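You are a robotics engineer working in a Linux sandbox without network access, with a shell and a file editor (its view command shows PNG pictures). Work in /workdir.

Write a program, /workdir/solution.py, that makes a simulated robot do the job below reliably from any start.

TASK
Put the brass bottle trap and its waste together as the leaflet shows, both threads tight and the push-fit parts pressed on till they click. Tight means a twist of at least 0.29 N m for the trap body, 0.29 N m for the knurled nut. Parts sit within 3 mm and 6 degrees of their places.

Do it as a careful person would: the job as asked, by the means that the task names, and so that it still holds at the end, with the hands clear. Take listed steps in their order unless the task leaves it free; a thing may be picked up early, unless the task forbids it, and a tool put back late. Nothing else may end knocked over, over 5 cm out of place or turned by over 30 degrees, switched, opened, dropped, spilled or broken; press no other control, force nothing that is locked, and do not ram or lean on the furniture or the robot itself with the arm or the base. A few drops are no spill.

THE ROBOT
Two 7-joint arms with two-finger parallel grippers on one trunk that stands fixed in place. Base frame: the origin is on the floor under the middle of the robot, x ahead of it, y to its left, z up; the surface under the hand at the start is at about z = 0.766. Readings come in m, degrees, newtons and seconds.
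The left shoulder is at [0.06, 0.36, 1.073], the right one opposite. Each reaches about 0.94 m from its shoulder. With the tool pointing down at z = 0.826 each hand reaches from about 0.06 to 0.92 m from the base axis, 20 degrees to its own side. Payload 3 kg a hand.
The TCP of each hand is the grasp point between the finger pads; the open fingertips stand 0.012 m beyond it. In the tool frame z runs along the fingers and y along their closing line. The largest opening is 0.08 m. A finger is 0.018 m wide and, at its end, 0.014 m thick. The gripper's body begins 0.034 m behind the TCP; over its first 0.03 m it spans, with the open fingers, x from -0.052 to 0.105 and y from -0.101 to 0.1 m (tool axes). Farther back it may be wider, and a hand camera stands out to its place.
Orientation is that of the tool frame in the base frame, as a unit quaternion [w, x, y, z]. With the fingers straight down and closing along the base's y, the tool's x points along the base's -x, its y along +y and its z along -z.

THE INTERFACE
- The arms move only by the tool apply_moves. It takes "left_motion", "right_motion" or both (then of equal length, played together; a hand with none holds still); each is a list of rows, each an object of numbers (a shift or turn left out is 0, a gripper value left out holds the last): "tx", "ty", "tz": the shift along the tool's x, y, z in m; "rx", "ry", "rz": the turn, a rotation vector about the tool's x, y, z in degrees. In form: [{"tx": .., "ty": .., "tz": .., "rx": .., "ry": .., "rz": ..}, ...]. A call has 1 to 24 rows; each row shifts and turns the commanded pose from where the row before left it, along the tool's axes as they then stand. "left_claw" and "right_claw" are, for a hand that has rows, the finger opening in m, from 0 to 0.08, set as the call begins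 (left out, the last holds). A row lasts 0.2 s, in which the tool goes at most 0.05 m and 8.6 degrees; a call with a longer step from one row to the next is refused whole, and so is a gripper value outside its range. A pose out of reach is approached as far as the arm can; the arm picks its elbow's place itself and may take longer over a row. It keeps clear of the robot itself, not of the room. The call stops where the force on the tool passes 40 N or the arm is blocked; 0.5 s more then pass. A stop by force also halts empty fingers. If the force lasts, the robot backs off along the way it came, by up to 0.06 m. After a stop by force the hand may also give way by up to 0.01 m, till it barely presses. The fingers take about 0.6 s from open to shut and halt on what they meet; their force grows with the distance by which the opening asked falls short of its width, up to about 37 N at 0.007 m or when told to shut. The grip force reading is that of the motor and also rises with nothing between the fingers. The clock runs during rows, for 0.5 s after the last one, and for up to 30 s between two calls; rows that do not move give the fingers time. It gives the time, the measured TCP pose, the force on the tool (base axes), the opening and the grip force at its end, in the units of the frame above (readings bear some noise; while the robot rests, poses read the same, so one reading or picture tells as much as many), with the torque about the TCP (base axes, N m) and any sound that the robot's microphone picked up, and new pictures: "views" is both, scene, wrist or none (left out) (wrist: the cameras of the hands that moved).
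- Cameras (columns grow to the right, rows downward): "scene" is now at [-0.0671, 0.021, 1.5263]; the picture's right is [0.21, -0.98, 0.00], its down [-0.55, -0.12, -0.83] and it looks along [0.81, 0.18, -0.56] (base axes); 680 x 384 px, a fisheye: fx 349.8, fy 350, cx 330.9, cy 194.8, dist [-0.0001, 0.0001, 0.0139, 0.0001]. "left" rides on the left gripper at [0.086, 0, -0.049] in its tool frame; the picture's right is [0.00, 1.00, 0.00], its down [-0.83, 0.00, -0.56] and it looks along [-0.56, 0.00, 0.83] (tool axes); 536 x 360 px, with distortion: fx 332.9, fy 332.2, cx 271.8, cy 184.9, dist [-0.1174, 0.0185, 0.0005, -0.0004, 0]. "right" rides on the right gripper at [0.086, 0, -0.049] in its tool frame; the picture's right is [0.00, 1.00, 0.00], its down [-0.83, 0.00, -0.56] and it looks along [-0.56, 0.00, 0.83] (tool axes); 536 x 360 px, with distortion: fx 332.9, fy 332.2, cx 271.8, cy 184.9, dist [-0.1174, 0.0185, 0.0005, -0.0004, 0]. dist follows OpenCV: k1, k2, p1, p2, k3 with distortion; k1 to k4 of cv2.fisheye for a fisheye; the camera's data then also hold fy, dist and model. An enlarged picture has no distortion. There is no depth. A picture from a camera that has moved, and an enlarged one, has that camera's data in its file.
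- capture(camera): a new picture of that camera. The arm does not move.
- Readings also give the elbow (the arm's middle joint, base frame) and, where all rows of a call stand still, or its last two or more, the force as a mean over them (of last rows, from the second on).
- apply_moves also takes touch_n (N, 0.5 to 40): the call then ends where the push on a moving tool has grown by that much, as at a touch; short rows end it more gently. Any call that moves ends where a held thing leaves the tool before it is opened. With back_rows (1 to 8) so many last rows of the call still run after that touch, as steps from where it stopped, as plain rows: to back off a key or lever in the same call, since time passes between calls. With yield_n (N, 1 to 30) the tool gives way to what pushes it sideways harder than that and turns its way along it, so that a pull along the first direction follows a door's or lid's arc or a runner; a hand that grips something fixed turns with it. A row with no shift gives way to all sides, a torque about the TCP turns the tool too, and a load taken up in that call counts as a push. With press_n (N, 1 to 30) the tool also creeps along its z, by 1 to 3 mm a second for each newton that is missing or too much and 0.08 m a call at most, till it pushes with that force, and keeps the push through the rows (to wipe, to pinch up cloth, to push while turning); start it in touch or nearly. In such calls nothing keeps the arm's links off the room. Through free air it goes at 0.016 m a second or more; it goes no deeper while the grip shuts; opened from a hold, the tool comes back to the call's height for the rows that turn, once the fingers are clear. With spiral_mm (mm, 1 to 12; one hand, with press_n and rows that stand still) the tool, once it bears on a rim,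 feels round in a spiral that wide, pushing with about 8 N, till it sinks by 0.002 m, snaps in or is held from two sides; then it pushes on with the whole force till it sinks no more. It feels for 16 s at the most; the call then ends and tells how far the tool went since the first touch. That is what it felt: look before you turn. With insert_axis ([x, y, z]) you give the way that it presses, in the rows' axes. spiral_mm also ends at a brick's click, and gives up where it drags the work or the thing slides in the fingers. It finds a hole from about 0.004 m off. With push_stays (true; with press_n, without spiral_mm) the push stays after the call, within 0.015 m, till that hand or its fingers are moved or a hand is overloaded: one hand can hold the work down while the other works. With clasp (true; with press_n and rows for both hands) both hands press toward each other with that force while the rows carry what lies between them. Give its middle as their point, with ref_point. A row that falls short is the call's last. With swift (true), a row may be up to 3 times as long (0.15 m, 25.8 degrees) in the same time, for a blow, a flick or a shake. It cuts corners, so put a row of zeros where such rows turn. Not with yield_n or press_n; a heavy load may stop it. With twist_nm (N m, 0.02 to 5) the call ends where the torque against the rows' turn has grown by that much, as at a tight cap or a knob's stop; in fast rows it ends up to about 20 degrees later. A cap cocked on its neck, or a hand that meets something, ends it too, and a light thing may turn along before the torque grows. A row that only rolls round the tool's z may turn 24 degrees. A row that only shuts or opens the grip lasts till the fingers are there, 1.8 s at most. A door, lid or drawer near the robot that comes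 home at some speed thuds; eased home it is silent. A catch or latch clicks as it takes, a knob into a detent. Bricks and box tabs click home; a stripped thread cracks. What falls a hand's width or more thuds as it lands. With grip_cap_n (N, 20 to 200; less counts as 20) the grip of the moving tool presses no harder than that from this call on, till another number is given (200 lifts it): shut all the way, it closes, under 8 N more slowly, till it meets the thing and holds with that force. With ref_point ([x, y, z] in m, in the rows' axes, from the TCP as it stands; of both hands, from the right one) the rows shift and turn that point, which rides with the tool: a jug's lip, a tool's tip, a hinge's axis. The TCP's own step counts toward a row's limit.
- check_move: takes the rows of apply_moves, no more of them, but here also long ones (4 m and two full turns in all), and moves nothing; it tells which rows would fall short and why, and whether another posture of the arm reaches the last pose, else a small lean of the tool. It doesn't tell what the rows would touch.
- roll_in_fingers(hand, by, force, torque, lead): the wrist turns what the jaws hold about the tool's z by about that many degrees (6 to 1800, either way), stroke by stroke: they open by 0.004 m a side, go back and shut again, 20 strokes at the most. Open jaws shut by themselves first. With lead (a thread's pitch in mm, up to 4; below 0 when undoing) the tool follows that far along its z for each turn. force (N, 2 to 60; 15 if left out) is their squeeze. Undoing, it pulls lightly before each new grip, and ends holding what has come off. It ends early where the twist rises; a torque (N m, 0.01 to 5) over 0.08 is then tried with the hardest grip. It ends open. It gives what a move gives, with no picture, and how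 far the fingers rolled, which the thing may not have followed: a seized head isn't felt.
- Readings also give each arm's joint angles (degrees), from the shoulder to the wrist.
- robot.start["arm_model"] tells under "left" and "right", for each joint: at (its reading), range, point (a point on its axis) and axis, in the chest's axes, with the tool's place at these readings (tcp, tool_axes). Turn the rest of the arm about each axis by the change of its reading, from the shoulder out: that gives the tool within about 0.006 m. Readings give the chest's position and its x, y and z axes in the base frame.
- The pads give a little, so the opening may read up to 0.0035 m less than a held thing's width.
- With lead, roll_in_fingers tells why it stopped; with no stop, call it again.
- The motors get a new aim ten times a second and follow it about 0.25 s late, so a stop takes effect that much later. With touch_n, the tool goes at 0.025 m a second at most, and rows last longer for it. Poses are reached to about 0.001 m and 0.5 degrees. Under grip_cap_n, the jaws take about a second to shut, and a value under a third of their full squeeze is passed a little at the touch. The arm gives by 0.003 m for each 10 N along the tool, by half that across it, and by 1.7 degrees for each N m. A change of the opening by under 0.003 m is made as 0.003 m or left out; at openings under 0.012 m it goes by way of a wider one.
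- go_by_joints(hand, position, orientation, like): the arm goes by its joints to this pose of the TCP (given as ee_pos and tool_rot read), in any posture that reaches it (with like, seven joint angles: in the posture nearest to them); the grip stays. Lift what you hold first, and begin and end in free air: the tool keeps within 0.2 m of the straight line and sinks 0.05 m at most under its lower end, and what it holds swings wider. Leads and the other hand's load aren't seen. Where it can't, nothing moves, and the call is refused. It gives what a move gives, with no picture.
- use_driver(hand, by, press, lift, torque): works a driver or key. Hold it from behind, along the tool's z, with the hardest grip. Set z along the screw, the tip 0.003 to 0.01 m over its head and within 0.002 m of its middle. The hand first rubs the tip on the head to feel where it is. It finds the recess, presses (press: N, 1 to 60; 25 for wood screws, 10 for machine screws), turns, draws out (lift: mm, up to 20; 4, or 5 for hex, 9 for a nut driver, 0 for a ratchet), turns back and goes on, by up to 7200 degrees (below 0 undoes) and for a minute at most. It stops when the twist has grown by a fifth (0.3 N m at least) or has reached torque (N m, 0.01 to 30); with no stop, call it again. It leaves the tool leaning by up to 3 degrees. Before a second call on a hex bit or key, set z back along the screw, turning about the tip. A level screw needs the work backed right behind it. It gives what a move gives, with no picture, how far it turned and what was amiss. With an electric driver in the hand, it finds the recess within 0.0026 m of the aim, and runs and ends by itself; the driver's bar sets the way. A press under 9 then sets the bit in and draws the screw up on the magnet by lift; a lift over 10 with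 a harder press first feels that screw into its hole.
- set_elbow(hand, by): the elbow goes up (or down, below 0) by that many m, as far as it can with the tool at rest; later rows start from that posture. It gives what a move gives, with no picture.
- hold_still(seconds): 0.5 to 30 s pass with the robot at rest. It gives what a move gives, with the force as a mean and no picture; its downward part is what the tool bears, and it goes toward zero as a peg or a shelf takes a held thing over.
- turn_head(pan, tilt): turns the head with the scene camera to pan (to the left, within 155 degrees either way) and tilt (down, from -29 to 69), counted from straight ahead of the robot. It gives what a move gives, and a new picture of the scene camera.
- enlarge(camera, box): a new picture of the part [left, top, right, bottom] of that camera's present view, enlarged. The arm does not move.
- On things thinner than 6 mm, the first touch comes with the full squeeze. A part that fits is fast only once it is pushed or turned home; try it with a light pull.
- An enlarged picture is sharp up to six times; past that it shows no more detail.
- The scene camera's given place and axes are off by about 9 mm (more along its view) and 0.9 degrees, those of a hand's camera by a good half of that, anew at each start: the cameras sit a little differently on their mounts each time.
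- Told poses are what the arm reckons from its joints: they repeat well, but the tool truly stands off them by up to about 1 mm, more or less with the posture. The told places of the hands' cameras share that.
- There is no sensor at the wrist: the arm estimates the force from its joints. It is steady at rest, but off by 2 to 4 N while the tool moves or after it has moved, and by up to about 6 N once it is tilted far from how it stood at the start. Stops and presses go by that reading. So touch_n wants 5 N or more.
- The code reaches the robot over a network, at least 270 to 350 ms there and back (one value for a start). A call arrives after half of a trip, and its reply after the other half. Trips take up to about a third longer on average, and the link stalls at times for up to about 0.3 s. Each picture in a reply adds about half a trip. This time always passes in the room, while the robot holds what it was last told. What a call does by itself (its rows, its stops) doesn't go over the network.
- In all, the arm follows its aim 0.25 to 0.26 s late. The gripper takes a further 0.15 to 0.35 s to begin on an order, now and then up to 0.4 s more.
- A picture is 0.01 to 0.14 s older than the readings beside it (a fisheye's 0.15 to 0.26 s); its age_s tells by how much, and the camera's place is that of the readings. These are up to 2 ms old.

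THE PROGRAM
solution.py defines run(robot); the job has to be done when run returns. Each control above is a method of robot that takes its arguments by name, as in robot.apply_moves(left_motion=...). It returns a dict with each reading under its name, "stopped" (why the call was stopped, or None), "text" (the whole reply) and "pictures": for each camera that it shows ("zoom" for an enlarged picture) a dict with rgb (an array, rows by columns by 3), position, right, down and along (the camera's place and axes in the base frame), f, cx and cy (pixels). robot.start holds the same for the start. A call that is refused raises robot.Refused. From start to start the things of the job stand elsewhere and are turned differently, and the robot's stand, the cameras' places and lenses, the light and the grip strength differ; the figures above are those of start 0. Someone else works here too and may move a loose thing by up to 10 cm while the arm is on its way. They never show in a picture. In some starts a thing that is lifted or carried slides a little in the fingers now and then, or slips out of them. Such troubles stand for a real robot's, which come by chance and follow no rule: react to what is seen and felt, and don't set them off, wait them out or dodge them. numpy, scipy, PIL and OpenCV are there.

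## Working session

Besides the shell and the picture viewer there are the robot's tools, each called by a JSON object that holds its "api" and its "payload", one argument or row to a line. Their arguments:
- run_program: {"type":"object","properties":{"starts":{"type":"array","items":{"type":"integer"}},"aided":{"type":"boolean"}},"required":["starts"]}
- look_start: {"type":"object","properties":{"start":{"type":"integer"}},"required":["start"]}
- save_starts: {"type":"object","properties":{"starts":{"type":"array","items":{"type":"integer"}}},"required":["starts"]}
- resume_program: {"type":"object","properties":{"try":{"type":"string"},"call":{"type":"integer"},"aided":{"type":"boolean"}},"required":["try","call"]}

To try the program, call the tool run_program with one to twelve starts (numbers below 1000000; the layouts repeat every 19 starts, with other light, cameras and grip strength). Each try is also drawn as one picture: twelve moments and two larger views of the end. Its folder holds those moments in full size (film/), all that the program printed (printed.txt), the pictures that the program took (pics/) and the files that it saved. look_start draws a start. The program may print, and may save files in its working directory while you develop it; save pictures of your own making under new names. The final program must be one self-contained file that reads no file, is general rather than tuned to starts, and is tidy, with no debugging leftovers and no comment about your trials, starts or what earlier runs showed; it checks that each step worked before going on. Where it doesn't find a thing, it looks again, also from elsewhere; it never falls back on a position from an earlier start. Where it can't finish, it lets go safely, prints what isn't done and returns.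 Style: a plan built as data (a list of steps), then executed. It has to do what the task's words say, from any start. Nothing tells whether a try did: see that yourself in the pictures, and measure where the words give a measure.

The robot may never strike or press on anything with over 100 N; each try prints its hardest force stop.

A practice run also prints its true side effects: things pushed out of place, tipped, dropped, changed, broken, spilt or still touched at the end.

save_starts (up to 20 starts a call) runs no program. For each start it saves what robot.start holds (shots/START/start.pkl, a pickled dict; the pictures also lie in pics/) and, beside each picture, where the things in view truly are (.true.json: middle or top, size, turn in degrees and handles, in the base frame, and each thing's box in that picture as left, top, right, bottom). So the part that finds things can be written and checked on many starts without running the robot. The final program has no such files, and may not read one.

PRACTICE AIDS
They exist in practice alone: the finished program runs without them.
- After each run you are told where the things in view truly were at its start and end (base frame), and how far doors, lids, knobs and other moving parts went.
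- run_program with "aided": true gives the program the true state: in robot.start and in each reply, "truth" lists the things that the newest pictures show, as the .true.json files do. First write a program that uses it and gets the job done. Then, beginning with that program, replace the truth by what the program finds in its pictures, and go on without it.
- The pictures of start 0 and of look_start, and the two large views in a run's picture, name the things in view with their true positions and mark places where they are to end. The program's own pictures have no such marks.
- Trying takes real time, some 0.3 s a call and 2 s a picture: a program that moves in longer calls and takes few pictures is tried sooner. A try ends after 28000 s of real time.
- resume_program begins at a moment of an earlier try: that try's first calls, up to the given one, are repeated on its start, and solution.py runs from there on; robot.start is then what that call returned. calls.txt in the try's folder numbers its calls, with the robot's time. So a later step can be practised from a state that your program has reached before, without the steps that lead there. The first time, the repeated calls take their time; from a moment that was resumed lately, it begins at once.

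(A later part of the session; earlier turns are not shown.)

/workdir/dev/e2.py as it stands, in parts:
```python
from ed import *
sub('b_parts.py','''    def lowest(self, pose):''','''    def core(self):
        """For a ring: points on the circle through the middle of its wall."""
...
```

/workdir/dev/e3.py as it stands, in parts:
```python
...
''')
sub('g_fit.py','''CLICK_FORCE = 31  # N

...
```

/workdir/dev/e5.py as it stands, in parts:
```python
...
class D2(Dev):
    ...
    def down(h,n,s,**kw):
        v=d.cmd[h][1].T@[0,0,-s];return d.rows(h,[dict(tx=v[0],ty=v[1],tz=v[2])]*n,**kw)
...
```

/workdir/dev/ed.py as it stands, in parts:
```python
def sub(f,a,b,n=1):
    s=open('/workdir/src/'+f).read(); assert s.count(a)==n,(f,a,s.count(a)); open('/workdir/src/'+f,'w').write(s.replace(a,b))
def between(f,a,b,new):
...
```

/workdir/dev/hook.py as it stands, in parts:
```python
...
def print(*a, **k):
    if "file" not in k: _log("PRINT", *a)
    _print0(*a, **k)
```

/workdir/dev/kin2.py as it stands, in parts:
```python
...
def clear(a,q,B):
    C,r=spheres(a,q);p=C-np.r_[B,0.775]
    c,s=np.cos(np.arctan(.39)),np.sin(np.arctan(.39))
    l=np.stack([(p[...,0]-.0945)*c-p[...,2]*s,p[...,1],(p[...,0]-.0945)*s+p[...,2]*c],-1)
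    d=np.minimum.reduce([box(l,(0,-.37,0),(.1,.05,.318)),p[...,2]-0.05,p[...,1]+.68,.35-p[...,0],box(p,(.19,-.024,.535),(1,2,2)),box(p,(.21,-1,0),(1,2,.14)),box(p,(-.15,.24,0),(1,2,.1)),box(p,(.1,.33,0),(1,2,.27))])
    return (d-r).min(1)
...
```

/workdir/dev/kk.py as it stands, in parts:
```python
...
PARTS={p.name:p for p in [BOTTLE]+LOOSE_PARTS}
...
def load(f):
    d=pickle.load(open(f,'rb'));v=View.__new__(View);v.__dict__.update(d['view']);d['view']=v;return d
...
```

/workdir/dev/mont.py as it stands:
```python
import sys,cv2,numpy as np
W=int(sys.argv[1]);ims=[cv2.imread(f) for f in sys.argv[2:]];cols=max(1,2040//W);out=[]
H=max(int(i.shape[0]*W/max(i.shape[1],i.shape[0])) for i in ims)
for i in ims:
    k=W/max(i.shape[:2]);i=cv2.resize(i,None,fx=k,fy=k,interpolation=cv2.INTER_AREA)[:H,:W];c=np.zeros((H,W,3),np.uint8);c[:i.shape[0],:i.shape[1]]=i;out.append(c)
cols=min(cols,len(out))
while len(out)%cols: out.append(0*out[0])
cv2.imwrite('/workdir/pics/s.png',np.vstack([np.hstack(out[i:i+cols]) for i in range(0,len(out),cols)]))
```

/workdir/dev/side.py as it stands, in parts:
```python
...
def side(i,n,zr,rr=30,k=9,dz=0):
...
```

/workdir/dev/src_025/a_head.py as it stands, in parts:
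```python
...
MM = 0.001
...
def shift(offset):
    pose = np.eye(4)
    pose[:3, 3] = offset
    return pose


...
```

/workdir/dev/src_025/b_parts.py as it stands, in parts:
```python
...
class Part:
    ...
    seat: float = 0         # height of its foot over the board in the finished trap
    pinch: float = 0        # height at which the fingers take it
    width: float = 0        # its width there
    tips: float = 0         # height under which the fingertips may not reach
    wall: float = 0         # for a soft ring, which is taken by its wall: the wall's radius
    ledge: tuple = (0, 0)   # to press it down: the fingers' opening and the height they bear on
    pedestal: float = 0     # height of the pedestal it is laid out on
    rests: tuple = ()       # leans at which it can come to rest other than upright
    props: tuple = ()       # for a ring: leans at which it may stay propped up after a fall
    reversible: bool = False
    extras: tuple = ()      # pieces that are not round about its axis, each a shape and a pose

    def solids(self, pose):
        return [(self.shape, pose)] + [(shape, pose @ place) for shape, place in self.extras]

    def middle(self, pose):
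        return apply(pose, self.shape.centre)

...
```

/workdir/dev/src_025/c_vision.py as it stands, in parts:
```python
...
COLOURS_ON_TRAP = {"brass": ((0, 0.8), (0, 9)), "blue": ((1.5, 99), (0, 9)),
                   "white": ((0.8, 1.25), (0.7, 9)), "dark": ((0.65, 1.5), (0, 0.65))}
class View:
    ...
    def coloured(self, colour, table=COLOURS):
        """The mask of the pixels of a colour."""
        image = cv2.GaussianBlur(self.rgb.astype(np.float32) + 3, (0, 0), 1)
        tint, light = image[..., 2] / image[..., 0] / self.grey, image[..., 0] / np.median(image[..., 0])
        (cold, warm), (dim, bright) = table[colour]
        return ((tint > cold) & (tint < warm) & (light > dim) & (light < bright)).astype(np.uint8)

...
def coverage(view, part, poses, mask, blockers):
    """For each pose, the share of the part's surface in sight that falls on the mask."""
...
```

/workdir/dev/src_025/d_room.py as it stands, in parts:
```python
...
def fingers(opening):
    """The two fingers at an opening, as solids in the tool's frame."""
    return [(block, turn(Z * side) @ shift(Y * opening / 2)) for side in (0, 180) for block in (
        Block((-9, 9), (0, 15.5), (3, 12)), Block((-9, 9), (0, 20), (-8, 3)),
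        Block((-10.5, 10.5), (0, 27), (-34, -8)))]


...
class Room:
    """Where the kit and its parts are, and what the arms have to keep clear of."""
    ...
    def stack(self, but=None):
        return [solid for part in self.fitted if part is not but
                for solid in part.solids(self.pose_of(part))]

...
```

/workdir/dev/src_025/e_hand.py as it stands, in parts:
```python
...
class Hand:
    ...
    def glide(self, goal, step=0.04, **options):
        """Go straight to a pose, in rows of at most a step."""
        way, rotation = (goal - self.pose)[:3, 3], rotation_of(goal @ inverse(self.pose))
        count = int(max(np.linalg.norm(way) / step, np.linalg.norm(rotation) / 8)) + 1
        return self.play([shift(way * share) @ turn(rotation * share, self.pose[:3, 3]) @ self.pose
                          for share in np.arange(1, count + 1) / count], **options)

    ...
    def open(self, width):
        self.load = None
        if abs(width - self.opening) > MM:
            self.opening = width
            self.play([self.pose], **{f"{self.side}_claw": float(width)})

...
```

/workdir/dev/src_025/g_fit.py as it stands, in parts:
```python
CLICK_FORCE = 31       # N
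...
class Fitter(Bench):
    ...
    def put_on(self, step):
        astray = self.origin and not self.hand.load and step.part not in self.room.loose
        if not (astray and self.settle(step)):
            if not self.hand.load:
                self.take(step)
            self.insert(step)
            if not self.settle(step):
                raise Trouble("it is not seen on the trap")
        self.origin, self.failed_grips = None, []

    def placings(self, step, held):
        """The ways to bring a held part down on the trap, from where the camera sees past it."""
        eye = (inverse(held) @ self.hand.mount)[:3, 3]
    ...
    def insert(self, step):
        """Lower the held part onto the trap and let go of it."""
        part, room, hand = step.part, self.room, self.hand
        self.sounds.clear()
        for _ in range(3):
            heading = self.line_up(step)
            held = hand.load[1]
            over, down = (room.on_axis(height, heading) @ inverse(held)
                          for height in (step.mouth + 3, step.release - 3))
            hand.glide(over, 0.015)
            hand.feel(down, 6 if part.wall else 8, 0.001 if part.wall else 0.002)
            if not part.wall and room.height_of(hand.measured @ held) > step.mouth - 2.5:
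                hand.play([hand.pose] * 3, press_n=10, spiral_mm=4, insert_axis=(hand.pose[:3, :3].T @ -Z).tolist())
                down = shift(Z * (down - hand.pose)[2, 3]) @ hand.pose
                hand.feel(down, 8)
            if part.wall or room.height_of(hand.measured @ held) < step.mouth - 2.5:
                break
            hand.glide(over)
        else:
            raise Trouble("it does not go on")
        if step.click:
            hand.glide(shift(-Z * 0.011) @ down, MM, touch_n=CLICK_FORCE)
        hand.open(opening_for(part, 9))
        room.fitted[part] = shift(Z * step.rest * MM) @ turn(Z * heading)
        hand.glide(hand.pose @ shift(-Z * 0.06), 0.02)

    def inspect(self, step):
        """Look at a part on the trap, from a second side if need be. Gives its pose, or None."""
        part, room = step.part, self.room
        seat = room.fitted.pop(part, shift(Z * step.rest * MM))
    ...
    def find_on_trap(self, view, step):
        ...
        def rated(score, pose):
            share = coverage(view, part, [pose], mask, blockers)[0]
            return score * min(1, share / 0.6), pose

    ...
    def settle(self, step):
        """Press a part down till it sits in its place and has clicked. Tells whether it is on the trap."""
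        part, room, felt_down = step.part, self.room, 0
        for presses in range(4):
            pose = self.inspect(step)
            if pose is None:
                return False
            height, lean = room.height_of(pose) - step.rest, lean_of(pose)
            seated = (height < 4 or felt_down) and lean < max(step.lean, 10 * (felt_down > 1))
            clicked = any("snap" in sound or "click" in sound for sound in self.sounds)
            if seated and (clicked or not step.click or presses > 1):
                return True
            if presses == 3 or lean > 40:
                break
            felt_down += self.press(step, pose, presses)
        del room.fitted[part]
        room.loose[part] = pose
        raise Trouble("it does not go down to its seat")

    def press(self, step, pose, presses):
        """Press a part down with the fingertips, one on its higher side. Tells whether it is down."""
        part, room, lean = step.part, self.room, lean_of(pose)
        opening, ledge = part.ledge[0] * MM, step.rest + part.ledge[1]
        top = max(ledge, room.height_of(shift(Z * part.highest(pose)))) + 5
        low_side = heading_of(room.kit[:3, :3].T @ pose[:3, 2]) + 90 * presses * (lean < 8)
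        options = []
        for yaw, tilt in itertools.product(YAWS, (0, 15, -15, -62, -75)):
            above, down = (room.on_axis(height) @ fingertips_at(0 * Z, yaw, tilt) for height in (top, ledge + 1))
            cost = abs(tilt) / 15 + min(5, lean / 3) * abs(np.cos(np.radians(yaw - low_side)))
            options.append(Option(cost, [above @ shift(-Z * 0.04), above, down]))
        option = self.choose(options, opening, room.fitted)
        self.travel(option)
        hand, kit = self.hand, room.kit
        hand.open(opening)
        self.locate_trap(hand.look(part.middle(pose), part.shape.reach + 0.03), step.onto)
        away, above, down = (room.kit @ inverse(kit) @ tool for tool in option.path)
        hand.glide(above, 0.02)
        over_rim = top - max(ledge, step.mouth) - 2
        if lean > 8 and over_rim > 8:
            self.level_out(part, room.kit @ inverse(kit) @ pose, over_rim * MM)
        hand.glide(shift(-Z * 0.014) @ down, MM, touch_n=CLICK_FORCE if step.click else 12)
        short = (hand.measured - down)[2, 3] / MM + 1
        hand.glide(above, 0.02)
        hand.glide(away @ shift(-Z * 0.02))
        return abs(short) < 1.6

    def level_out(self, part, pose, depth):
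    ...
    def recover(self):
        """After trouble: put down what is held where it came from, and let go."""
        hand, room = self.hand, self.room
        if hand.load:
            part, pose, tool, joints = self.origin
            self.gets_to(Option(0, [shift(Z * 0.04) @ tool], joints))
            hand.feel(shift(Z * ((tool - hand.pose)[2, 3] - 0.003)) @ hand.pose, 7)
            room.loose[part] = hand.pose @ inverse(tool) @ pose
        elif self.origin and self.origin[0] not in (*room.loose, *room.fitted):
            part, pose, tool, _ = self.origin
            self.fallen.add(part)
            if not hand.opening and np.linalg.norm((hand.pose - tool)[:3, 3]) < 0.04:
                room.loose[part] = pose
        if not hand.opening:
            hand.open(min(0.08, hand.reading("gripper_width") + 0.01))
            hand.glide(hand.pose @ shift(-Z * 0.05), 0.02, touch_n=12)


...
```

{"api": "run_program", "payload": {
  "starts": [3,5,6,7,8,9,10,0],
  "aided": true
}}

```text
start 3: the program ran to its end; ended at 365 s after 189 calls; force stops 0; side effects: trap flange was dropped, not set down; trap plug was dropped, not set down; trap waste was dropped, not set down; trap nut was dropped, not set down; picture: runs/027_start3/film.png
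truly, at the start (base frame, m): black seal middle [0.528, 0.11, 0.785], turned -90.0 degrees; inlet tube middle [0.758, 0.085, 0.83], turned -90.0 degrees; blue washer middle [0.605, 0.12, 0.786], turned -90.0 degrees; white seal middle [0.533, -0.24, 0.786], turned -90.0 degrees; hair catcher middle [0.618, -0.14, 0.793], turned -90.0 degrees; trap body middle [0.683, 0.124, 0.808], turned -90.0 degrees; knurled nut middle [0.62, -0.215, 0.784], turned -90.0 degrees; waste body middle [0.533, -0.15, 0.8], turned -90.0 degrees; waste flange middle [0.533, -0.33, 0.784], turned -90.0 degrees; waste dome middle [0.62, -0.305, 0.783], turned -90.0 degrees; wad of toilet paper middle [0.624, 0.228, 0.785], turned 121.0 degrees; lid middle [0.6, 0.31, 0.814], turned -90.0 degrees; wad of toilet paper middle [0.53, 0.238, 0.783], turned 8.0 degrees; face cream jar middle [0.6, 0.31, 0.791], turned -90.0 degrees; bottle trap leaflet middle [0.735, -0.185, 0.923], turned -90.0 degrees; measuring jug middle [0.855, 0.195, 0.838], turned -94.0 degrees
truly, at the end (base frame, m): black seal middle [0.528, 0.11, 0.785], turned -90.0 degrees; inlet tube middle [0.696, 0.046, 0.83], turned -90.0 degrees; blue washer middle [0.605, 0.121, 0.786], turned -90.0 degrees; white seal middle [0.533, -0.241, 0.786], turned -90.0 degrees; hair catcher middle [0.618, -0.141, 0.793], turned -90.0 degrees; trap body middle [0.684, 0.125, 0.808], turned -90.0 degrees; knurled nut middle [0.62, -0.217, 0.784], turned -90.0 degrees; waste body middle [0.555, -0.186, 0.8], turned 88.0 degrees; waste flange middle [0.554, -0.187, 0.83], turned -86.0 degrees; waste dome middle [0.607, -0.247, 0.795], turned -77.0 degrees; toothbrush middle [0.52, 0.38, 0.774], turned 92.0 degrees; lid middle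 [0.6, 0.31, 0.814], turned -90.0 degrees; wad of toilet paper middle [0.53, 0.238, 0.783], turned 8.0 degrees; sponge middle [0.54, 0.58, 0.782]; face cream jar middle [0.6, 0.31, 0.791], turned -90.0 degrees; nail brush middle [0.62, 0.46, 0.783], turned -100.0 degrees
The trap is put together.

start 5: the program ran to its end; ended at 466 s after 215 calls; force stops 0; side effects: trap flange was dropped, not set down; trap nut was dropped, not set down; trap waste was dropped, not set down; trap tube was dropped, not set down; picture: runs/027_start5/film.png
truly, at the start (base frame, m): black seal middle [0.628, 0.16, 0.785], turned -90.0 degrees; inlet tube middle [0.858, 0.135, 0.83], turned -90.0 degrees; blue washer middle [0.705, 0.17, 0.786], turned -90.0 degrees; white seal middle [0.633, -0.19, 0.786], turned -90.0 degrees; hair catcher middle [0.718, -0.09, 0.793], turned -90.0 degrees; trap body middle [0.783, 0.174, 0.808], turned -90.0 degrees; knurled nut middle [0.72, -0.165, 0.784], turned -90.0 degrees; waste body middle [0.633, -0.1, 0.8], turned -90.0 degrees; waste flange middle [0.633, -0.28, 0.784], turned -90.0 degrees; waste dome middle [0.72, -0.255, 0.783], turned -90.0 degrees; wad of toilet paper middle [0.63, 0.288, 0.783], turned 8.0 degrees; lid middle [0.7, 0.36, 0.814], turned -90.0 degrees; wad of toilet paper middle [0.724, 0.278, 0.785], turned 121.0 degrees; face cream jar middle [0.7, 0.36, 0.791], turned -90.0 degrees; toothbrush middle [0.62, 0.43, 0.774], turned 92.0 degrees; trap bottle middle [0.683, 0.025, 0.816], turned -90.0 degrees
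truly, at the end (base frame, m): black seal middle [0.628, 0.16, 0.785], turned -90.0 degrees; inlet tube middle [0.821, 0.109, 0.83], turned -90.0 degrees; blue washer middle [0.705, 0.169, 0.786], turned -90.0 degrees; white seal middle [0.633, -0.19, 0.786], turned -90.0 degrees; hair catcher middle [0.713, -0.095, 0.793], turned -91.0 degrees; trap body middle [0.764, 0.143, 0.808], turned -90.0 degrees; knurled nut middle [0.709, -0.097, 0.784], turned -89.0 degrees; waste body middle [0.557, -0.065, 0.79], turned 128.0 degrees; waste flange middle [0.656, -0.168, 0.793], turned -79.0 degrees; waste dome middle [0.721, -0.255, 0.783], turned -90.0 degrees; toothbrush middle [0.62, 0.43, 0.774], turned 92.0 degrees; wad of toilet paper middle [0.63, 0.288, 0.783], turned 8.0 degrees
truly, parts that move: top centre drawer slides from 0 (shut) to 420 (open) mm: 0 at the start, 0 to 0 on the way, 0 at the end
The trap is put together.

start 6: the program ran to its end; ended at 393 s after 192 calls; force stops 0; side effects: trap nut was dropped, not set down; trap plug was dropped, not set down; trap flange was dropped, not set down; picture: runs/027_start6/film.png
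truly, at the start (base frame, m): black seal middle [0.628, 0.26, 0.785], turned -90.0 degrees; inlet tube middle [0.858, 0.235, 0.83], turned -90.0 degrees; blue washer middle [0.705, 0.27, 0.786], turned -90.0 degrees; white seal middle [0.633, -0.09, 0.786], turned -90.0 degrees; hair catcher middle [0.718, 0.01, 0.793], turned -90.0 degrees; trap body middle [0.783, 0.274, 0.808], turned -90.0 degrees; knurled nut middle [0.72, -0.065, 0.784], turned -90.0 degrees; waste body middle [0.633, 0.0, 0.8], turned -90.0 degrees; waste flange middle [0.633, -0.18, 0.784], turned -90.0 degrees; waste dome middle [0.72, -0.155, 0.783], turned -90.0 degrees; lid middle [0.7, 0.46, 0.814], turned -90.0 degrees; wad of toilet paper middle [0.63, 0.388, 0.783], turned 8.0 degrees; wad of toilet paper middle [0.724, 0.378, 0.785], turned 121.0 degrees; face cream jar middle [0.7, 0.46, 0.791], turned -90.0 degrees; bottle trap leaflet middle [0.835, -0.035, 0.923], turned -90.0 degrees; toothbrush middle [0.62, 0.53, 0.774], turned 92.0 degrees
truly, at the end (base frame, m): black seal middle [0.628, 0.26, 0.785], turned -90.0 degrees; inlet tube middle [0.858, 0.234, 0.83], turned -90.0 degrees; blue washer middle [0.701, 0.234, 0.783], turned -92.0 degrees; white seal middle [0.633, -0.09, 0.786], turned -90.0 degrees; hair catcher middle [0.718, 0.008, 0.793], turned -90.0 degrees; trap body middle [0.783, 0.274, 0.808], turned -90.0 degrees; knurled nut middle [0.66, 0.064, 0.795], turned 102.0 degrees; waste body middle [0.633, 0.0, 0.8], turned -90.0 degrees; waste flange middle [0.632, -0.18, 0.784], turned -90.0 degrees; waste dome middle [0.72, -0.155, 0.783], turned -91.0 degrees; wad of toilet paper middle [0.63, 0.388, 0.783], turned 8.0 degrees; toothbrush middle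 [0.62, 0.53, 0.774], turned 92.0 degrees
The trap is put together.

start 7: the program ran to its end; ended at 398 s after 192 calls; force stops 0; side effects: trap tube was dropped, not set down; trap plug was dropped, not set down; trap flange was dropped, not set down; trap nut was dropped, not set down; picture: runs/027_start7/film.png
truly, at the start (base frame, m): black seal middle [0.528, 0.16, 0.785], turned -90.0 degrees; inlet tube middle [0.758, 0.135, 0.83], turned -90.0 degrees; blue washer middle [0.605, 0.17, 0.786], turned -90.0 degrees; white seal middle [0.533, -0.19, 0.786], turned -90.0 degrees; hair catcher middle [0.618, -0.09, 0.793], turned -90.0 degrees; trap body middle [0.683, 0.174, 0.808], turned -90.0 degrees; knurled nut middle [0.62, -0.165, 0.784], turned -90.0 degrees; waste body middle [0.533, -0.1, 0.8], turned -90.0 degrees; waste flange middle [0.533, -0.28, 0.784], turned -90.0 degrees; waste dome middle [0.62, -0.255, 0.783], turned -90.0 degrees; wad of toilet paper middle [0.624, 0.278, 0.785], turned 121.0 degrees; lid middle [0.6, 0.36, 0.814], turned -90.0 degrees; bottle trap leaflet middle [0.735, -0.135, 0.923], turned -90.0 degrees; wad of toilet paper middle [0.53, 0.288, 0.783], turned 8.0 degrees; face cream jar middle [0.6, 0.36, 0.791], turned -90.0 degrees; measuring jug middle [0.855, 0.245, 0.838], turned -94.0 degrees
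truly, at the end (base frame, m): black seal middle [0.528, 0.16, 0.785], turned -90.0 degrees; inlet tube middle [0.757, 0.135, 0.83], turned -90.0 degrees; blue washer middle [0.604, 0.171, 0.786], turned -90.0 degrees; white seal middle [0.533, -0.19, 0.786], turned -90.0 degrees; hair catcher middle [0.618, -0.089, 0.793], turned -90.0 degrees; trap body middle [0.631, 0.096, 0.817], turned -90.0 degrees; knurled nut middle [0.621, -0.165, 0.784], turned -90.0 degrees; waste body middle [0.533, -0.1, 0.8], turned -89.0 degrees; waste flange middle [0.534, -0.28, 0.784], turned -90.0 degrees; waste dome middle [0.606, -0.155, 0.802], turned -85.0 degrees; toothbrush middle [0.52, 0.43, 0.774], turned 92.0 degrees; wad of toilet paper middle [0.53, 0.288, 0.783], turned 8.0 degrees; lid middle [0.6, 0.36, 0.814], turned -90.0 degrees; face cream jar middle [0.6, 0.36, 0.791], turned -90.0 degrees; nail brush middle [0.62, 0.51, 0.783], turned -100.0 degrees; sponge middle [0.54, 0.63, 0.782]
The trap is put together.

start 8: the program ran to its end; ended at 373 s after 189 calls; force stops 0; side effects: trap plug was dropped, not set down; trap waste was dropped, not set down; trap flange was dropped, not set down; picture: runs/027_start8/film.png
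truly, at the start (base frame, m): black seal middle [0.578, 0.21, 0.785], turned -90.0 degrees; inlet tube middle [0.808, 0.185, 0.83], turned -90.0 degrees; blue washer middle [0.655, 0.22, 0.786], turned -90.0 degrees; white seal middle [0.583, -0.14, 0.786], turned -90.0 degrees; hair catcher middle [0.668, -0.04, 0.793], turned -90.0 degrees; trap body middle [0.733, 0.224, 0.808], turned -90.0 degrees; knurled nut middle [0.67, -0.115, 0.784], turned -90.0 degrees; waste body middle [0.583, -0.05, 0.8], turned -90.0 degrees; waste flange middle [0.583, -0.23, 0.784], turned -90.0 degrees; waste dome middle [0.67, -0.205, 0.783], turned -90.0 degrees; trap bottle middle [0.633, 0.075, 0.816], turned -90.0 degrees; wad of toilet paper middle [0.58, 0.338, 0.783], turned 8.0 degrees; wad of toilet paper middle [0.674, 0.328, 0.785], turned 121.0 degrees; lid middle [0.65, 0.41, 0.814], turned -90.0 degrees; face cream jar middle [0.65, 0.41, 0.791], turned -90.0 degrees; bottle trap board middle [0.688, -0.005, 0.779], turned -90.0 degrees
truly, at the end (base frame, m): black seal middle [0.578, 0.21, 0.785], turned -90.0 degrees; inlet tube middle [0.809, 0.185, 0.83], turned -91.0 degrees; blue washer middle [0.655, 0.22, 0.786], turned -90.0 degrees; white seal middle [0.583, -0.14, 0.786], turned -90.0 degrees; hair catcher middle [0.668, -0.04, 0.793], turned -90.0 degrees; trap body middle [0.734, 0.225, 0.808], turned -90.0 degrees; knurled nut middle [0.67, -0.115, 0.784], turned -90.0 degrees; waste body middle [0.604, -0.085, 0.8], turned 83.0 degrees; waste flange middle [0.6, -0.174, 0.794], turned -12.0 degrees; waste dome middle [0.67, -0.205, 0.783], turned -90.0 degrees; toothbrush middle [0.57, 0.48, 0.774], turned 92.0 degrees; wad of toilet paper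 middle [0.58, 0.338, 0.783], turned 8.0 degrees; lid middle [0.65, 0.41, 0.814], turned -90.0 degrees; face cream jar middle [0.65, 0.41, 0.791], turned -90.0 degrees
The trap is put together.

start 9: the program ran to its end; ended at 416 s after 201 calls; force stops 0; side effects: trap nut was dropped, not set down; trap plug was dropped, not set down; trap waste was dropped, not set down; trap flange was dropped, not set down; picture: runs/027_start9/film.png
truly, at the start (base frame, m): black seal middle [0.628, 0.21, 0.785], turned -90.0 degrees; inlet tube middle [0.858, 0.185, 0.83], turned -90.0 degrees; blue washer middle [0.705, 0.22, 0.786], turned -90.0 degrees; white seal middle [0.633, -0.14, 0.786], turned -90.0 degrees; hair catcher middle [0.718, -0.04, 0.793], turned -90.0 degrees; trap body middle [0.783, 0.224, 0.808], turned -90.0 degrees; knurled nut middle [0.72, -0.115, 0.784], turned -90.0 degrees; waste body middle [0.633, -0.05, 0.8], turned -90.0 degrees; waste flange middle [0.633, -0.23, 0.784], turned -90.0 degrees; waste dome middle [0.72, -0.205, 0.783], turned -90.0 degrees; wad of toilet paper middle [0.63, 0.338, 0.783], turned 8.0 degrees; lid middle [0.7, 0.41, 0.814], turned -90.0 degrees; wad of toilet paper middle [0.724, 0.328, 0.785], turned 121.0 degrees; face cream jar middle [0.7, 0.41, 0.791], turned -90.0 degrees; toothbrush middle [0.62, 0.48, 0.774], turned 92.0 degrees; bottle trap leaflet middle [0.835, -0.085, 0.923], turned -90.0 degrees
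truly, at the end (base frame, m): black seal middle [0.628, 0.21, 0.785], turned -90.0 degrees; inlet tube middle [0.858, 0.185, 0.83], turned -90.0 degrees; blue washer middle [0.693, 0.141, 0.786], turned -90.0 degrees; white seal middle [0.633, -0.14, 0.786], turned -90.0 degrees; hair catcher middle [0.718, -0.04, 0.793], turned -90.0 degrees; trap body middle [0.758, 0.241, 0.808], turned -90.0 degrees; knurled nut middle [0.601, 0.033, 0.788], turned -80.0 degrees; waste body middle [0.476, 0.038, 0.791], turned -58.0 degrees; waste flange middle [0.661, -0.068, 0.784], turned -90.0 degrees; waste dome middle [0.72, -0.205, 0.783], turned -90.0 degrees; toothbrush middle [0.62, 0.48, 0.774], turned 92.0 degrees; wad of toilet paper middle [0.63, 0.338, 0.783], turned 8.0 degrees
truly, parts that move: top centre drawer slides from 0 (shut) to 420 (open) mm: 0 at the start, 0 to 0 on the way, 0 at the end
The trap is put together.

start 10: the program ran to its end; ended at 385 s after 195 calls; force stops 0; side effects: trap plug was dropped, not set down; trap flange was dropped, not set down; trap nut was dropped, not set down; trap waste was dropped, not set down; picture: runs/027_start10/film.png
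truly, at the start (base frame, m): black seal middle [0.528, 0.21, 0.785], turned -90.0 degrees; inlet tube middle [0.758, 0.185, 0.83], turned -90.0 degrees; blue washer middle [0.605, 0.22, 0.786], turned -90.0 degrees; white seal middle [0.533, -0.14, 0.786], turned -90.0 degrees; hair catcher middle [0.618, -0.04, 0.793], turned -90.0 degrees; trap body middle [0.683, 0.224, 0.808], turned -90.0 degrees; knurled nut middle [0.62, -0.115, 0.784], turned -90.0 degrees; waste body middle [0.533, -0.05, 0.8], turned -90.0 degrees; waste flange middle [0.533, -0.23, 0.784], turned -90.0 degrees; waste dome middle [0.62, -0.205, 0.783], turned -90.0 degrees; bottle trap leaflet middle [0.735, -0.085, 0.923], turned -90.0 degrees; bottle trap board middle [0.638, -0.005, 0.779], turned -90.0 degrees; trap bottle middle [0.583, 0.075, 0.816], turned -90.0 degrees; wad of toilet paper middle [0.53, 0.338, 0.783], turned 8.0 degrees; lid middle [0.6, 0.41, 0.814], turned -90.0 degrees; wad of toilet paper middle [0.624, 0.328, 0.785], turned 121.0 degrees
truly, at the end (base frame, m): black seal middle [0.528, 0.21, 0.785], turned -90.0 degrees; inlet tube middle [0.758, 0.185, 0.83], turned -91.0 degrees; blue washer middle [0.606, 0.22, 0.786], turned -90.0 degrees; white seal middle [0.533, -0.14, 0.786], turned -90.0 degrees; hair catcher middle [0.6, -0.015, 0.786], turned 107.0 degrees; trap body middle [0.683, 0.224, 0.808], turned -90.0 degrees; knurled nut middle [0.62, -0.116, 0.784], turned -90.0 degrees; waste body middle [0.547, -0.017, 0.8], turned -90.0 degrees; waste flange middle [0.533, -0.23, 0.784], turned -90.0 degrees; waste dome middle [0.598, -0.051, 0.784], turned -89.0 degrees; wad of toilet paper middle [0.53, 0.338, 0.783], turned 8.0 degrees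; toothbrush middle [0.52, 0.48, 0.774], turned 92.0 degrees; lid middle [0.6, 0.41, 0.814], turned -90.0 degrees; face cream jar middle [0.6, 0.41, 0.791], turned -90.0 degrees; wad of toilet paper middle [0.624, 0.328, 0.785], turned 121.0 degrees; nail brush middle [0.62, 0.56, 0.783], turned -100.0 degrees
The trap is put together.

start 0: the program ran to its end; ended at 383 s after 197 calls; force stops 0; side effects: trap waste was dropped, not set down; trap plug was dropped, not set down; trap flange was dropped, not set down; trap nut was dropped, not set down; picture: runs/027_start0/film.png
truly, at the start (base frame, m): black seal middle [0.528, 0.26, 0.785], turned -90.0 degrees; inlet tube middle [0.758, 0.235, 0.83], turned -90.0 degrees; blue washer middle [0.605, 0.27, 0.786], turned -90.0 degrees; white seal middle [0.533, -0.09, 0.786], turned -90.0 degrees; hair catcher middle [0.618, 0.01, 0.793], turned -90.0 degrees; trap body middle [0.683, 0.274, 0.808], turned -90.0 degrees; knurled nut middle [0.62, -0.065, 0.784], turned -90.0 degrees; waste body middle [0.533, 0.0, 0.8], turned -90.0 degrees; waste flange middle [0.533, -0.18, 0.784], turned -90.0 degrees; waste dome middle [0.62, -0.155, 0.783], turned -90.0 degrees; bottle trap leaflet middle [0.735, -0.035, 0.923], turned -90.0 degrees; lid middle [0.6, 0.46, 0.814], turned -90.0 degrees; wad of toilet paper middle [0.53, 0.388, 0.783], turned 8.0 degrees; wad of toilet paper middle [0.624, 0.378, 0.785], turned 121.0 degrees; bottle trap board middle [0.638, 0.045, 0.779], turned -90.0 degrees; face cream jar middle [0.6, 0.46, 0.791], turned -90.0 degrees
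truly, at the end (base frame, m): black seal middle [0.528, 0.26, 0.785], turned -90.0 degrees; inlet tube middle [0.672, 0.188, 0.83], turned -89.0 degrees; blue washer middle [0.598, 0.219, 0.778], turned -90.0 degrees; white seal middle [0.533, -0.09, 0.786], turned -90.0 degrees; hair catcher middle [0.606, 0.05, 0.793], turned -90.0 degrees; trap body middle [0.683, 0.275, 0.808], turned -90.0 degrees; knurled nut middle [0.619, -0.066, 0.784], turned -90.0 degrees; waste body middle [0.533, 0.0, 0.8], turned -90.0 degrees; waste flange middle [0.548, -0.133, 0.79], turned -101.0 degrees; waste dome middle [0.62, -0.155, 0.783], turned -90.0 degrees; wad of toilet paper middle [0.53, 0.388, 0.783], turned 8.0 degrees; toothbrush middle [0.52, 0.53, 0.774], turned 92.0 degrees; lid middle [0.6, 0.46, 0.814], turned -90.0 degrees; face cream jar middle [0.6, 0.46, 0.791], turned -90.0 degrees; wad of toilet paper middle [0.624, 0.378, 0.785], turned 121.0 degrees
The trap is put together.
```

```bash
cd /workdir; grep -hE "FALL|no take|no look|Error" runs/027_*/log.txt | cut -c12-150 | sort
```

```text
FALL blue washer from [  0.   0. 145.] moved [ 1.  1. -1.] tilt 0 kit [ 23. 146.  10.]
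FALL blue washer from [  0.   0. 152.] moved [-1. -0. -0.] tilt 0 kit [ 21. 145.  11.]
FALL blue washer from [  0.  -0. 155.] moved [ 1.  1. -1.] tilt 0 kit [ 23. 146.  11.]
FALL blue washer from [  0.  -0. 194.] moved [-1.  0. -1.] tilt 0 kit [ 20. 145.  11.]
FALL blue washer from [ -2. -15. 127.] moved [ -3. -34.  -3.] tilt 13 kit [ 19. 110.   8.]
FALL blue washer from [ -5. -32. 146.] moved [ -8. -52.  -8.] tilt 0 kit [13. 93.  3.]
FALL blue washer from [ -9. -56. 163.] moved [-14. -79.  -1.] tilt 24 kit [ 8. 66. 11.]
FALL blue washer from [-0.  0. 80.] moved [-0. -1.  0.] tilt 0 kit [ 23. 144.  11.]
FALL dome from [  0.   0. 184.] moved [-0. -1. -1.] tilt 0 kit [  38. -279.    8.]
FALL dome from [ -0.   0. 123.] moved [ 1. -1. -0.] tilt 0 kit [  38. -280.    8.]
FALL dome from [ -0.   0. 189.] moved [-0. -0. -0.] tilt 0 kit [  37. -279.    8.]
FALL dome from [ -0.  -0. 116.] moved [-1.  0. -0.] tilt 0 kit [  37. -281.    8.]
FALL dome from [ -0.  -0. 160.] moved [ 0.  1. -0.] tilt 0 kit [  37. -280.    8.]
FALL dome from [ -5.  37. 289.] moved [-13.  58.  11.] tilt 54 kit [  24. -223.   20.]
FALL dome from [-12.  80. 224.] moved [-16.  99.  18.] tilt 0 kit [  24. -180.   27.]
FALL dome from [-18. 134. 156.] moved [-23. 154.   0.] tilt 6 kit [  15. -125.    8.]
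FALL flange from [  0.  -0. 140.] moved [-0.  1. -1.] tilt 0 kit [ -50. -304.    8.]
FALL flange from [  5.  33. 138.] moved [15. 47.  6.] tilt 30 kit [ -35. -259.   15.]
FALL flange from [ -0.   0. 131.] moved [-0.  2.  0.] tilt 0 kit [ -51. -303.    9.]
FALL flange from [ -0.  -0. 150.] moved [-0. -1. -0.] tilt 0 kit [ -48. -305.    9.]
FALL flange from [ 14.  88. 267.] moved [16. 55. 10.] tilt 158 kit [ -33. -249.   19.]
FALL flange from [ 15.  89. 266.] moved [ 25. 111.   9.] tilt 48 kit [ -26. -193.   18.]
FALL flange from [ 22. 130. 205.] moved [ 21. 143.  46.] tilt 28 kit [ -30. -163.   55.]
FALL flange from [ 24. 142. 255.] moved [ 28. 161.  -0.] tilt 0 kit [ -22. -143.    9.]
FALL hair catcher from [  0.   0. 116.] moved [ 0. -0. -0.] tilt 0 kit [  34. -114.   18.]
FALL hair catcher from [  0.   0. 164.] moved [ 1. -0.  0.] tilt 0 kit [  35. -116.   18.]
FALL hair catcher from [  0.  -0. 181.] moved [-1. -0.  0.] tilt 0 kit [  34. -115.   18.]
FALL hair catcher from [  0.  -0. 202.] moved [ 0. -1. -0.] tilt 0 kit [  34. -117.   18.]
FALL hair catcher from [ -0.   0. 193.] moved [-1.  1. -0.] tilt 0 kit [  36. -114.   18.]
FALL hair catcher from [ -5.  16. 233.] moved [-13.  40.   0.] tilt 0 kit [ 22. -76.  18.]
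FALL hair catcher from [-13.  41. 168.] moved [-20.  25.  -8.] tilt 109 kit [ 16. -89.  10.]
FALL inlet tube from [ -0.   0. 101.] moved [0. 2. 0.] tilt 0 kit [176. 110.  55.]
FALL inlet tube from [ -0.  -0. 106.] moved [ 0.  0. -0.] tilt 0 kit [176. 110.  55.]
FALL inlet tube from [ 0.  0. 91.] moved [-0.  0.  0.] tilt 0 kit [175. 111.  55.]
FALL inlet tube from [ 0. -0. 70.] moved [-0.  2. -1.] tilt 0 kit [175. 111.  54.]
FALL inlet tube from [-0. -0. 51.] moved [-1.  1. -0.] tilt 0 kit [173. 112.  55.]
FALL inlet tube from [-24. -15. 111.] moved [-37. -26.   0.] tilt 0 kit [139.  84.  55.]
FALL inlet tube from [-54. -34.  91.] moved [-63. -40.  -0.] tilt 0 kit [112.  71.  55.]
FALL inlet tube from [-71. -45. 110.] moved [-87. -47.   0.] tilt 0 kit [87. 62. 55.]
FALL knurled nut from [  0.   0. 113.] moved [ 2. -0. -1.] tilt 0 kit [  39. -190.    9.]
FALL knurled nut from [  0.  -0. 135.] moved [ 0.  0. -1.] tilt 0 kit [  37. -190.    8.]
FALL knurled nut from [  0.  -0. 153.] moved [-0. -2. -1.] tilt 0 kit [  36. -193.    9.]
FALL knurled nut from [ -0.  -0. 116.] moved [-2. -2. -0.] tilt 0 kit [  36. -192.    9.]
FALL knurled nut from [ -8.  42. 168.] moved [-10.  67.  -0.] tilt 0 kit [  26. -122.    9.]
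FALL knurled nut from [ 0.  0. 87.] moved [-0.  0. -0.] tilt 0 kit [  36. -190.    9.]
FALL knurled nut from [-13.  70. 136.] moved [-59. 120.   7.] tilt 160 kit [-23. -69.  17.]
FALL knurled nut from [-14.  73. 184.] moved [-59. 131.  11.] tilt 153 kit [-22. -59.  20.]
FALL trap body from [ 0. -0. 50.] moved [ -0. -16.  -0.] tilt 0 kit [ 99. 150.  33.]
FALL trap body from [ 0. -0. 50.] moved [ -2. -15.   0.] tilt 0 kit [ 98. 149.  33.]
FALL trap body from [ 0. -0. 57.] moved [  1. -14.   0.] tilt 0 kit [101. 150.  33.]
FALL trap body from [-0.  0. 77.] moved [ -0. -14.  -1.] tilt 0 kit [100. 150.  32.]
FALL trap body from [-0. -0. 50.] moved [ -1. -15.  -0.] tilt 0 kit [ 73. 167.  33.]
FALL trap body from [-0. -0. 63.] moved [  0. -15.   0.] tilt 0 kit [100. 150.  33.]
FALL trap body from [-12. -20.  98.] moved [-19. -47.   0.] tilt 0 kit [ 82. 118.  33.]
FALL trap body from [-47. -78.  90.] moved [-51. -94.   9.] tilt 14 kit [49. 71. 42.]
FALL waste body from [  5.  13. 141.] moved [-136.  149.   -9.] tilt 77 kit [-188.   24.   16.]
FALL waste body from [  6.  14. 129.] moved [14. 34. -1.] tilt 0 kit [-36. -91.  24.]
FALL waste body from [ -0.   0. 124.] moved [-1. -1.  0.] tilt 0 kit [ -51. -126.   25.]
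FALL waste body from [ 0.  0. 94.] moved [ 2. -0. -0.] tilt 0 kit [ -49. -125.   25.]
FALL waste body from [ 13.  33. 154.] moved [ 21. -36.   0.] tilt 180 kit [ -30. -160.   25.]
FALL waste body from [ 15.  38. 212.] moved [-107.   85.   -9.] tilt 77 kit [-158.  -39.   16.]
FALL waste body from [ 17.  42. 219.] moved [ 22. -36.  -0.] tilt 180 kit [ -29. -162.   25.]
FALL waste body from [-0.  0. 85.] moved [1. 2. 0.] tilt 0 kit [ -50. -123.   25.]
PRINT no take hair catcher no hand gets at it
```

```bash
cd /workdir/dev; cat > t_share.py <<'E'
from kk import *
import collections
cv2.setNumThreads(1)
out=collections.defaultdict(list)
for f in sorted(glob.glob('/workdir/runs/02[4-6]*/k*_inspect.pkl')):
    d=load(f);part=PARTS[d['part']];v=d['view'];st=d['after'];T=d['result']
    room=Room(st['kit']);room.fitted={PARTS[a]:T_ for a,T_ in st['fitted'].items() if a!=part.name}
    tag=''
    if T is None: T=room.kit@d['state']['fitted'][part.name];tag='N'
    bl=[(a,st['tool']@p) for a,p in fingers(st['width'])]+room.stack()
    sh=coverage(v,part,[T],v.coloured(part.colour,COLOURS_ON_TRAP),bl)[0]
    out[part.name].append((sh,tag,f[14:-12]))
for k,v in out.items():
    v.sort();print(k,len(v),' '.join('%.2f%s'%(a,b) for a,b,c in v),'\n    lowest:',[c[2:] for a,b,c in v if not b][:4])
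E
python3 t_share.py; cat t_exam.py; grep -h "PRESS" -B3 /workdir/runs/025_start200/log.txt | grep -E "touch_n|PRESS" | cut -c1-200 | head
```

```text
black seal 20 0.44 0.45 0.46 0.47 0.51 0.52 0.52 0.53 0.53 0.55 0.56 0.57 0.57 0.58 0.59 0.59 0.60 0.63 0.63 0.64 
    lowest: ['4_start4/k0052', '6_start210/k0052', '4_start14/k0051', '5_start200/k0051']
trap body 38 0.85 0.85 0.85 0.85 0.85 0.85 0.86 0.86 0.86 0.86 0.86 0.86 0.86 0.86 0.86 0.86 0.86 0.86 0.86 0.86 0.87 0.87 0.87 0.87 0.87 0.87 0.87 0.87 0.87 0.87 0.87 0.87 0.87 0.88 0.88 0.88 0.88 0.88 
    lowest: ['5_start202/k0111', '6_start212/k0071', '5_start204/k0071', '6_start206/k0069']
inlet tube 21 0.78 0.78 0.78 0.79 0.79 0.79 0.79 0.79 0.79 0.79 0.80 0.80 0.80 0.80 0.80 0.80 0.82 0.83 0.83 0.84 0.84 
    lowest: ['5_start203/k0133', '6_start208/k0140', '5_start204/k0139', '5_start201/k0136']
blue washer 33 0.00N 0.00N 0.00N 0.00N 0.00N 0.00N 0.41 0.46 0.51 0.52 0.54 0.54 0.55 0.56 0.57 0.58 0.59 0.59 0.60 0.61 0.61 0.61 0.61 0.62 0.62 0.62 0.63 0.63 0.64 0.66 0.70 0.72 0.73 
    lowest: ['5_start200/k0183', '4_start13/k0176', '4_start20/k0193', '4_start20/k0202']
knurled nut 36 0.62N 0.65N 0.67 0.71 0.72 0.73 0.74 0.74 0.74 0.74 0.74 0.76 0.76 0.77 0.78 0.80 0.81 0.81 0.81 0.81 0.81 0.82 0.82 0.83 0.83 0.85 0.85 0.85 0.85 0.85 0.85 0.85 0.85 0.85 0.85 0.85 
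    lowest: ['6_start211/k0246', '5_start205/k0243', '6_start209/k0175', '5_start202/k0243']
waste body 26 0.77 0.84 0.84 0.84 0.84 0.85 0.85 0.85 0.85 0.86 0.86 0.86 0.86 0.86 0.86 0.86 0.86 0.86 0.87 0.87 0.87 0.87 0.87 0.87 0.87 0.87 
    lowest: ['6_start209/k0283', '6_start206/k0258', '4_start1/k0328', '6_start207/k0304']
white seal 27 0.02N 0.02N 0.03N 0.15N 0.16N 0.16N 0.23N 0.26 0.60 0.63 0.64 0.67 0.68 0.70 0.70 0.71 0.72 0.72 0.74 0.74 0.75 0.75 0.75 0.76 0.78 0.80 0.84 
    lowest: ['4_start20/k0353', '4_start4/k0302', '4_start4/k0312', '4_start1/k0379']
flange 29 0.42N 0.48 0.49 0.49 0.74 0.75 0.76 0.79 0.79 0.83 0.83 0.83 0.85 0.87 0.87 0.88 0.88 0.88 0.88 0.88 0.88 0.89 0.89 0.89 0.89 0.89 0.89 0.89 0.90 
    lowest: ['6_start212/k0308', '6_start212/k0300', '6_start212/k0315', '4_start4/k0332']
hair catcher 19 0.56 0.59 0.64 0.71 0.71 0.72 0.72 0.72 0.75 0.76 0.77 0.78 0.78 0.78 0.78 0.79 0.79 0.80 0.82 
    lowest: ['6_start207/k0362', '4_start4/k0352', '5_start200/k0377', '6_start209/k0350']
dome 17 0.77 0.78 0.81 0.82 0.82 0.82 0.83 0.84 0.84 0.85 0.85 0.85 0.85 0.86 0.86 0.87 0.88 
    lowest: ['4_start4/k0371', '4_start1/k0471', '6_start209/k0370', '6_start211/k0347']
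from kk import *
import sys,time
cv2.setNumThreads(1)
class H:
    def __init__(s,st,v): s.st=st;s.v=v
    def solids(s): return [(a,s.st['tool']@p) for a,p in fingers(s.st['width'])]
    def look(s,*a): return s.v
ims=[]
for f in sorted(sum([glob.glob('/workdir/runs/%s_examine.pkl'%a) for a in sys.argv[1].split(',')],[])):
    d=load(f);part=PARTS[d['part']];v=d['view'];t=truth(d,part);st=d['state']
    if not hasattr(v,'grey'): continue
    if len(sys.argv)>2 and sys.argv[2] not in ('all','show') and not any(n in part.name for n in sys.argv[2].split(',')): continue
    b=Fitter.__new__(Fitter);b.room=Room(st['kit']);b.room.fitted={PARTS[a]:T for a,T in st['fitted'].items()};b.room.loose={PARTS[a]:T for a,T in st['loose'].items()};b.hand=H(st,v);b.misses=[]
    b.fallen={part} if 'fallen' in sys.argv else set()
    g=b.room.loose[part];sc=[]
    def ff(*a,**k):
        h=fit(*a,**k);sc.append(h);return h
    S.fit=ff;t0=time.time();T=b.examine(part)
    P=lambda T:None if T is None else '%s l%.0f'%((part.middle(T)*1e3).round(1),lean_of(T))
    print(f[14:-12],part.name[:6],'%.1fs'%(time.time()-t0),'guess',P(g),'->',P(T),'was',P(d['result']),'TRUE',t and (t['centre'],t['tilt']),'%.2f'%max(h[0] for h in sc),flush=True)
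    if 'v' in sys.argv:
        for h in sc: print('     %.2f'%h[0],P(h[1]))
    if 'show' in sys.argv: ims.append(draw(v,[(part,g if T is None else T,b.room.stack())],2))
if ims: show(ims,1400)
 169   396     apply l 24 {'touch_n': 12} [579.7  74.3 992. ] y-159.6 l62.6 F [1.8, -0.4, 4.6] M [-0.1, -0.07, -0.23] w33.5 q [-11  14  52 130 -98  59 -49] stopped in row 8 (left hand): the force on t
 171   399 PRESSED blue washer False
 180   426     apply l 24 {'touch_n': 12} [583.2  83.  990.8] y110.2 l62.4 F [0.3, 2.8, 3.7] M [0.05, 0.24, -0.37] w33.8 q [ 17   8   4 132 101  43  47] stopped in row 9 (left hand): the force on the 
 182   429 PRESSED blue washer False
 353   816     apply r 19 {'touch_n': 31} [ 585.7   76.2 1030.4] y60.3 l0.4 F [-3.5, -2.7, 23.6] M [-0.17, 0.0, -0.06] w28.3 q [ 20  28  24  89 -12  66 -14]  ['heard: snap']
 355   818 PRESSED flange True
```

```bash
cd /workdir; cat dev/ed.py; python3 - <<'E'
import sys; sys.path.insert(0,'/workdir/dev')
def sub(f,a,b):
    f='/workdir/src/'+f;s=open(f).read();assert s.count(a)==1,(f,a,s.count(a));open(f,'w').write(s.replace(a,b))
sub('g_fit.py','''            return score * min(1, share / 0.6), pose''','''            return score * min(1, share / (0.8 if part.colour == "brass" else 0.6)), pose''')
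sub('g_fit.py','''            if seated and (clicked or not step.click or presses > 1):
                return True
            if presses == 3 or lean > 40:
                break
            felt_down += self.press(step, pose, presses)
''','''            if seated and (clicked or not step.click or felt_down > 1):
                return True
            if presses == 3 or lean > 40:
                break
            felt = self.press(step, pose, presses)
            if seated and felt < -3.5:
                del room.fitted[part]
                return False
            felt_down += abs(felt) < 1.6
''')
sub('g_fit.py','''        """Press a part down with the fingertips, one on its higher side. Tells whether it is down."""''',
'''        """Press a part down with the fingertips, one on its higher side. Gives its felt height over its rest."""''')
sub('g_fit.py','''        hand.glide(shift(-Z * 0.014) @ down, MM, touch_n=CLICK_FORCE if step.click else 12)
        short = (hand.measured - down)[2, 3] / MM + 1
        hand.glide(above, 0.02)
        hand.glide(away @ shift(-Z * 0.02))
        return abs(short) < 1.6
''','''        if step.click:
            hand.glide(shift(-Z * 0.022) @ down, 1.25 * MM, touch_n=CLICK_FORCE)
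        else:
            hand.glide(shift(-Z * 0.014) @ down, MM, touch_n=12)
        felt = (hand.measured - down)[2, 3] / MM + 1
        hand.glide(above, 0.02)
        hand.glide(away @ shift(-Z * 0.02))
        return felt
''')
sub('g_fit.py','''            if not hand.opening and np.linalg.norm((hand.pose - tool)[:3, 3]) < 0.04:
                room.loose[part] = pose
''','''            if not hand.opening and np.linalg.norm((hand.pose - tool)[:2, 3]) < 0.02:
                room.loose[part] = pose
            elif not hand.opening and np.linalg.norm((hand.pose - room.kit)[:2, 3]) > 0.13:
                self.origin = None  # too far off for it to have fallen on the trap
''')
sub('g_fit.py','''        self.origin, self.failed_grips = None, []

    def placings''','''        self.origin, self.failed_grips = None, []
        self.sounds.clear()

    def placings''')
sub('b_parts.py','''    props: tuple = ()       # for a ring: leans at which it may stay propped up after a fall
''','''    props: tuple = ()       # further leans at which it may come to lie after a fall
''')
E
grep -n "props" src/*.py
```

```text
def sub(f,a,b,n=1):
    s=open('/workdir/src/'+f).read(); assert s.count(a)==n,(f,a,s.count(a)); open('/workdir/src/'+f,'w').write(s.replace(a,b))
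def between(f,a,b,new):
    s=open('/workdir/src/'+f).read(); assert s.count(a)==1,(f,a,s.count(a)); i=s.index(a); j=s.index(b,i+len(a)) if b else len(s)
    open('/workdir/src/'+f,'w').write(s[:i]+new+s[j:])
src/b_parts.py:116:    props: tuple = ()       # further leans at which it may come to lie after a fall
src/b_parts.py:160:    seat=66, pinch=4, width=4.9, tips=2.8, wall=23.6, ledge=(45.4, 5), pedestal=8, props=RING_PROPS)
src/b_parts.py:171:    seat=137, pinch=4, width=39.4, tips=0.8, ledge=(33.4, 7), pedestal=8, props=RING_PROPS)
src/b_parts.py:183:    seat=231, pinch=5, width=8.9, tips=2.8, wall=23.6, ledge=(42, 6), pedestal=8, props=RING_PROPS)
src/f_job.py:211:            return scan(view, part, spots, mask, (0, *part.rests, *part.props[1::2]))
src/g_fit.py:293:            if part.props:
src/g_fit.py:302:        if part.props:
src/g_fit.py:320:        for lean, slack, heading in itertools.product(part.props, (0, 0.0035, 0.007), range(0, 360, 20)):
```

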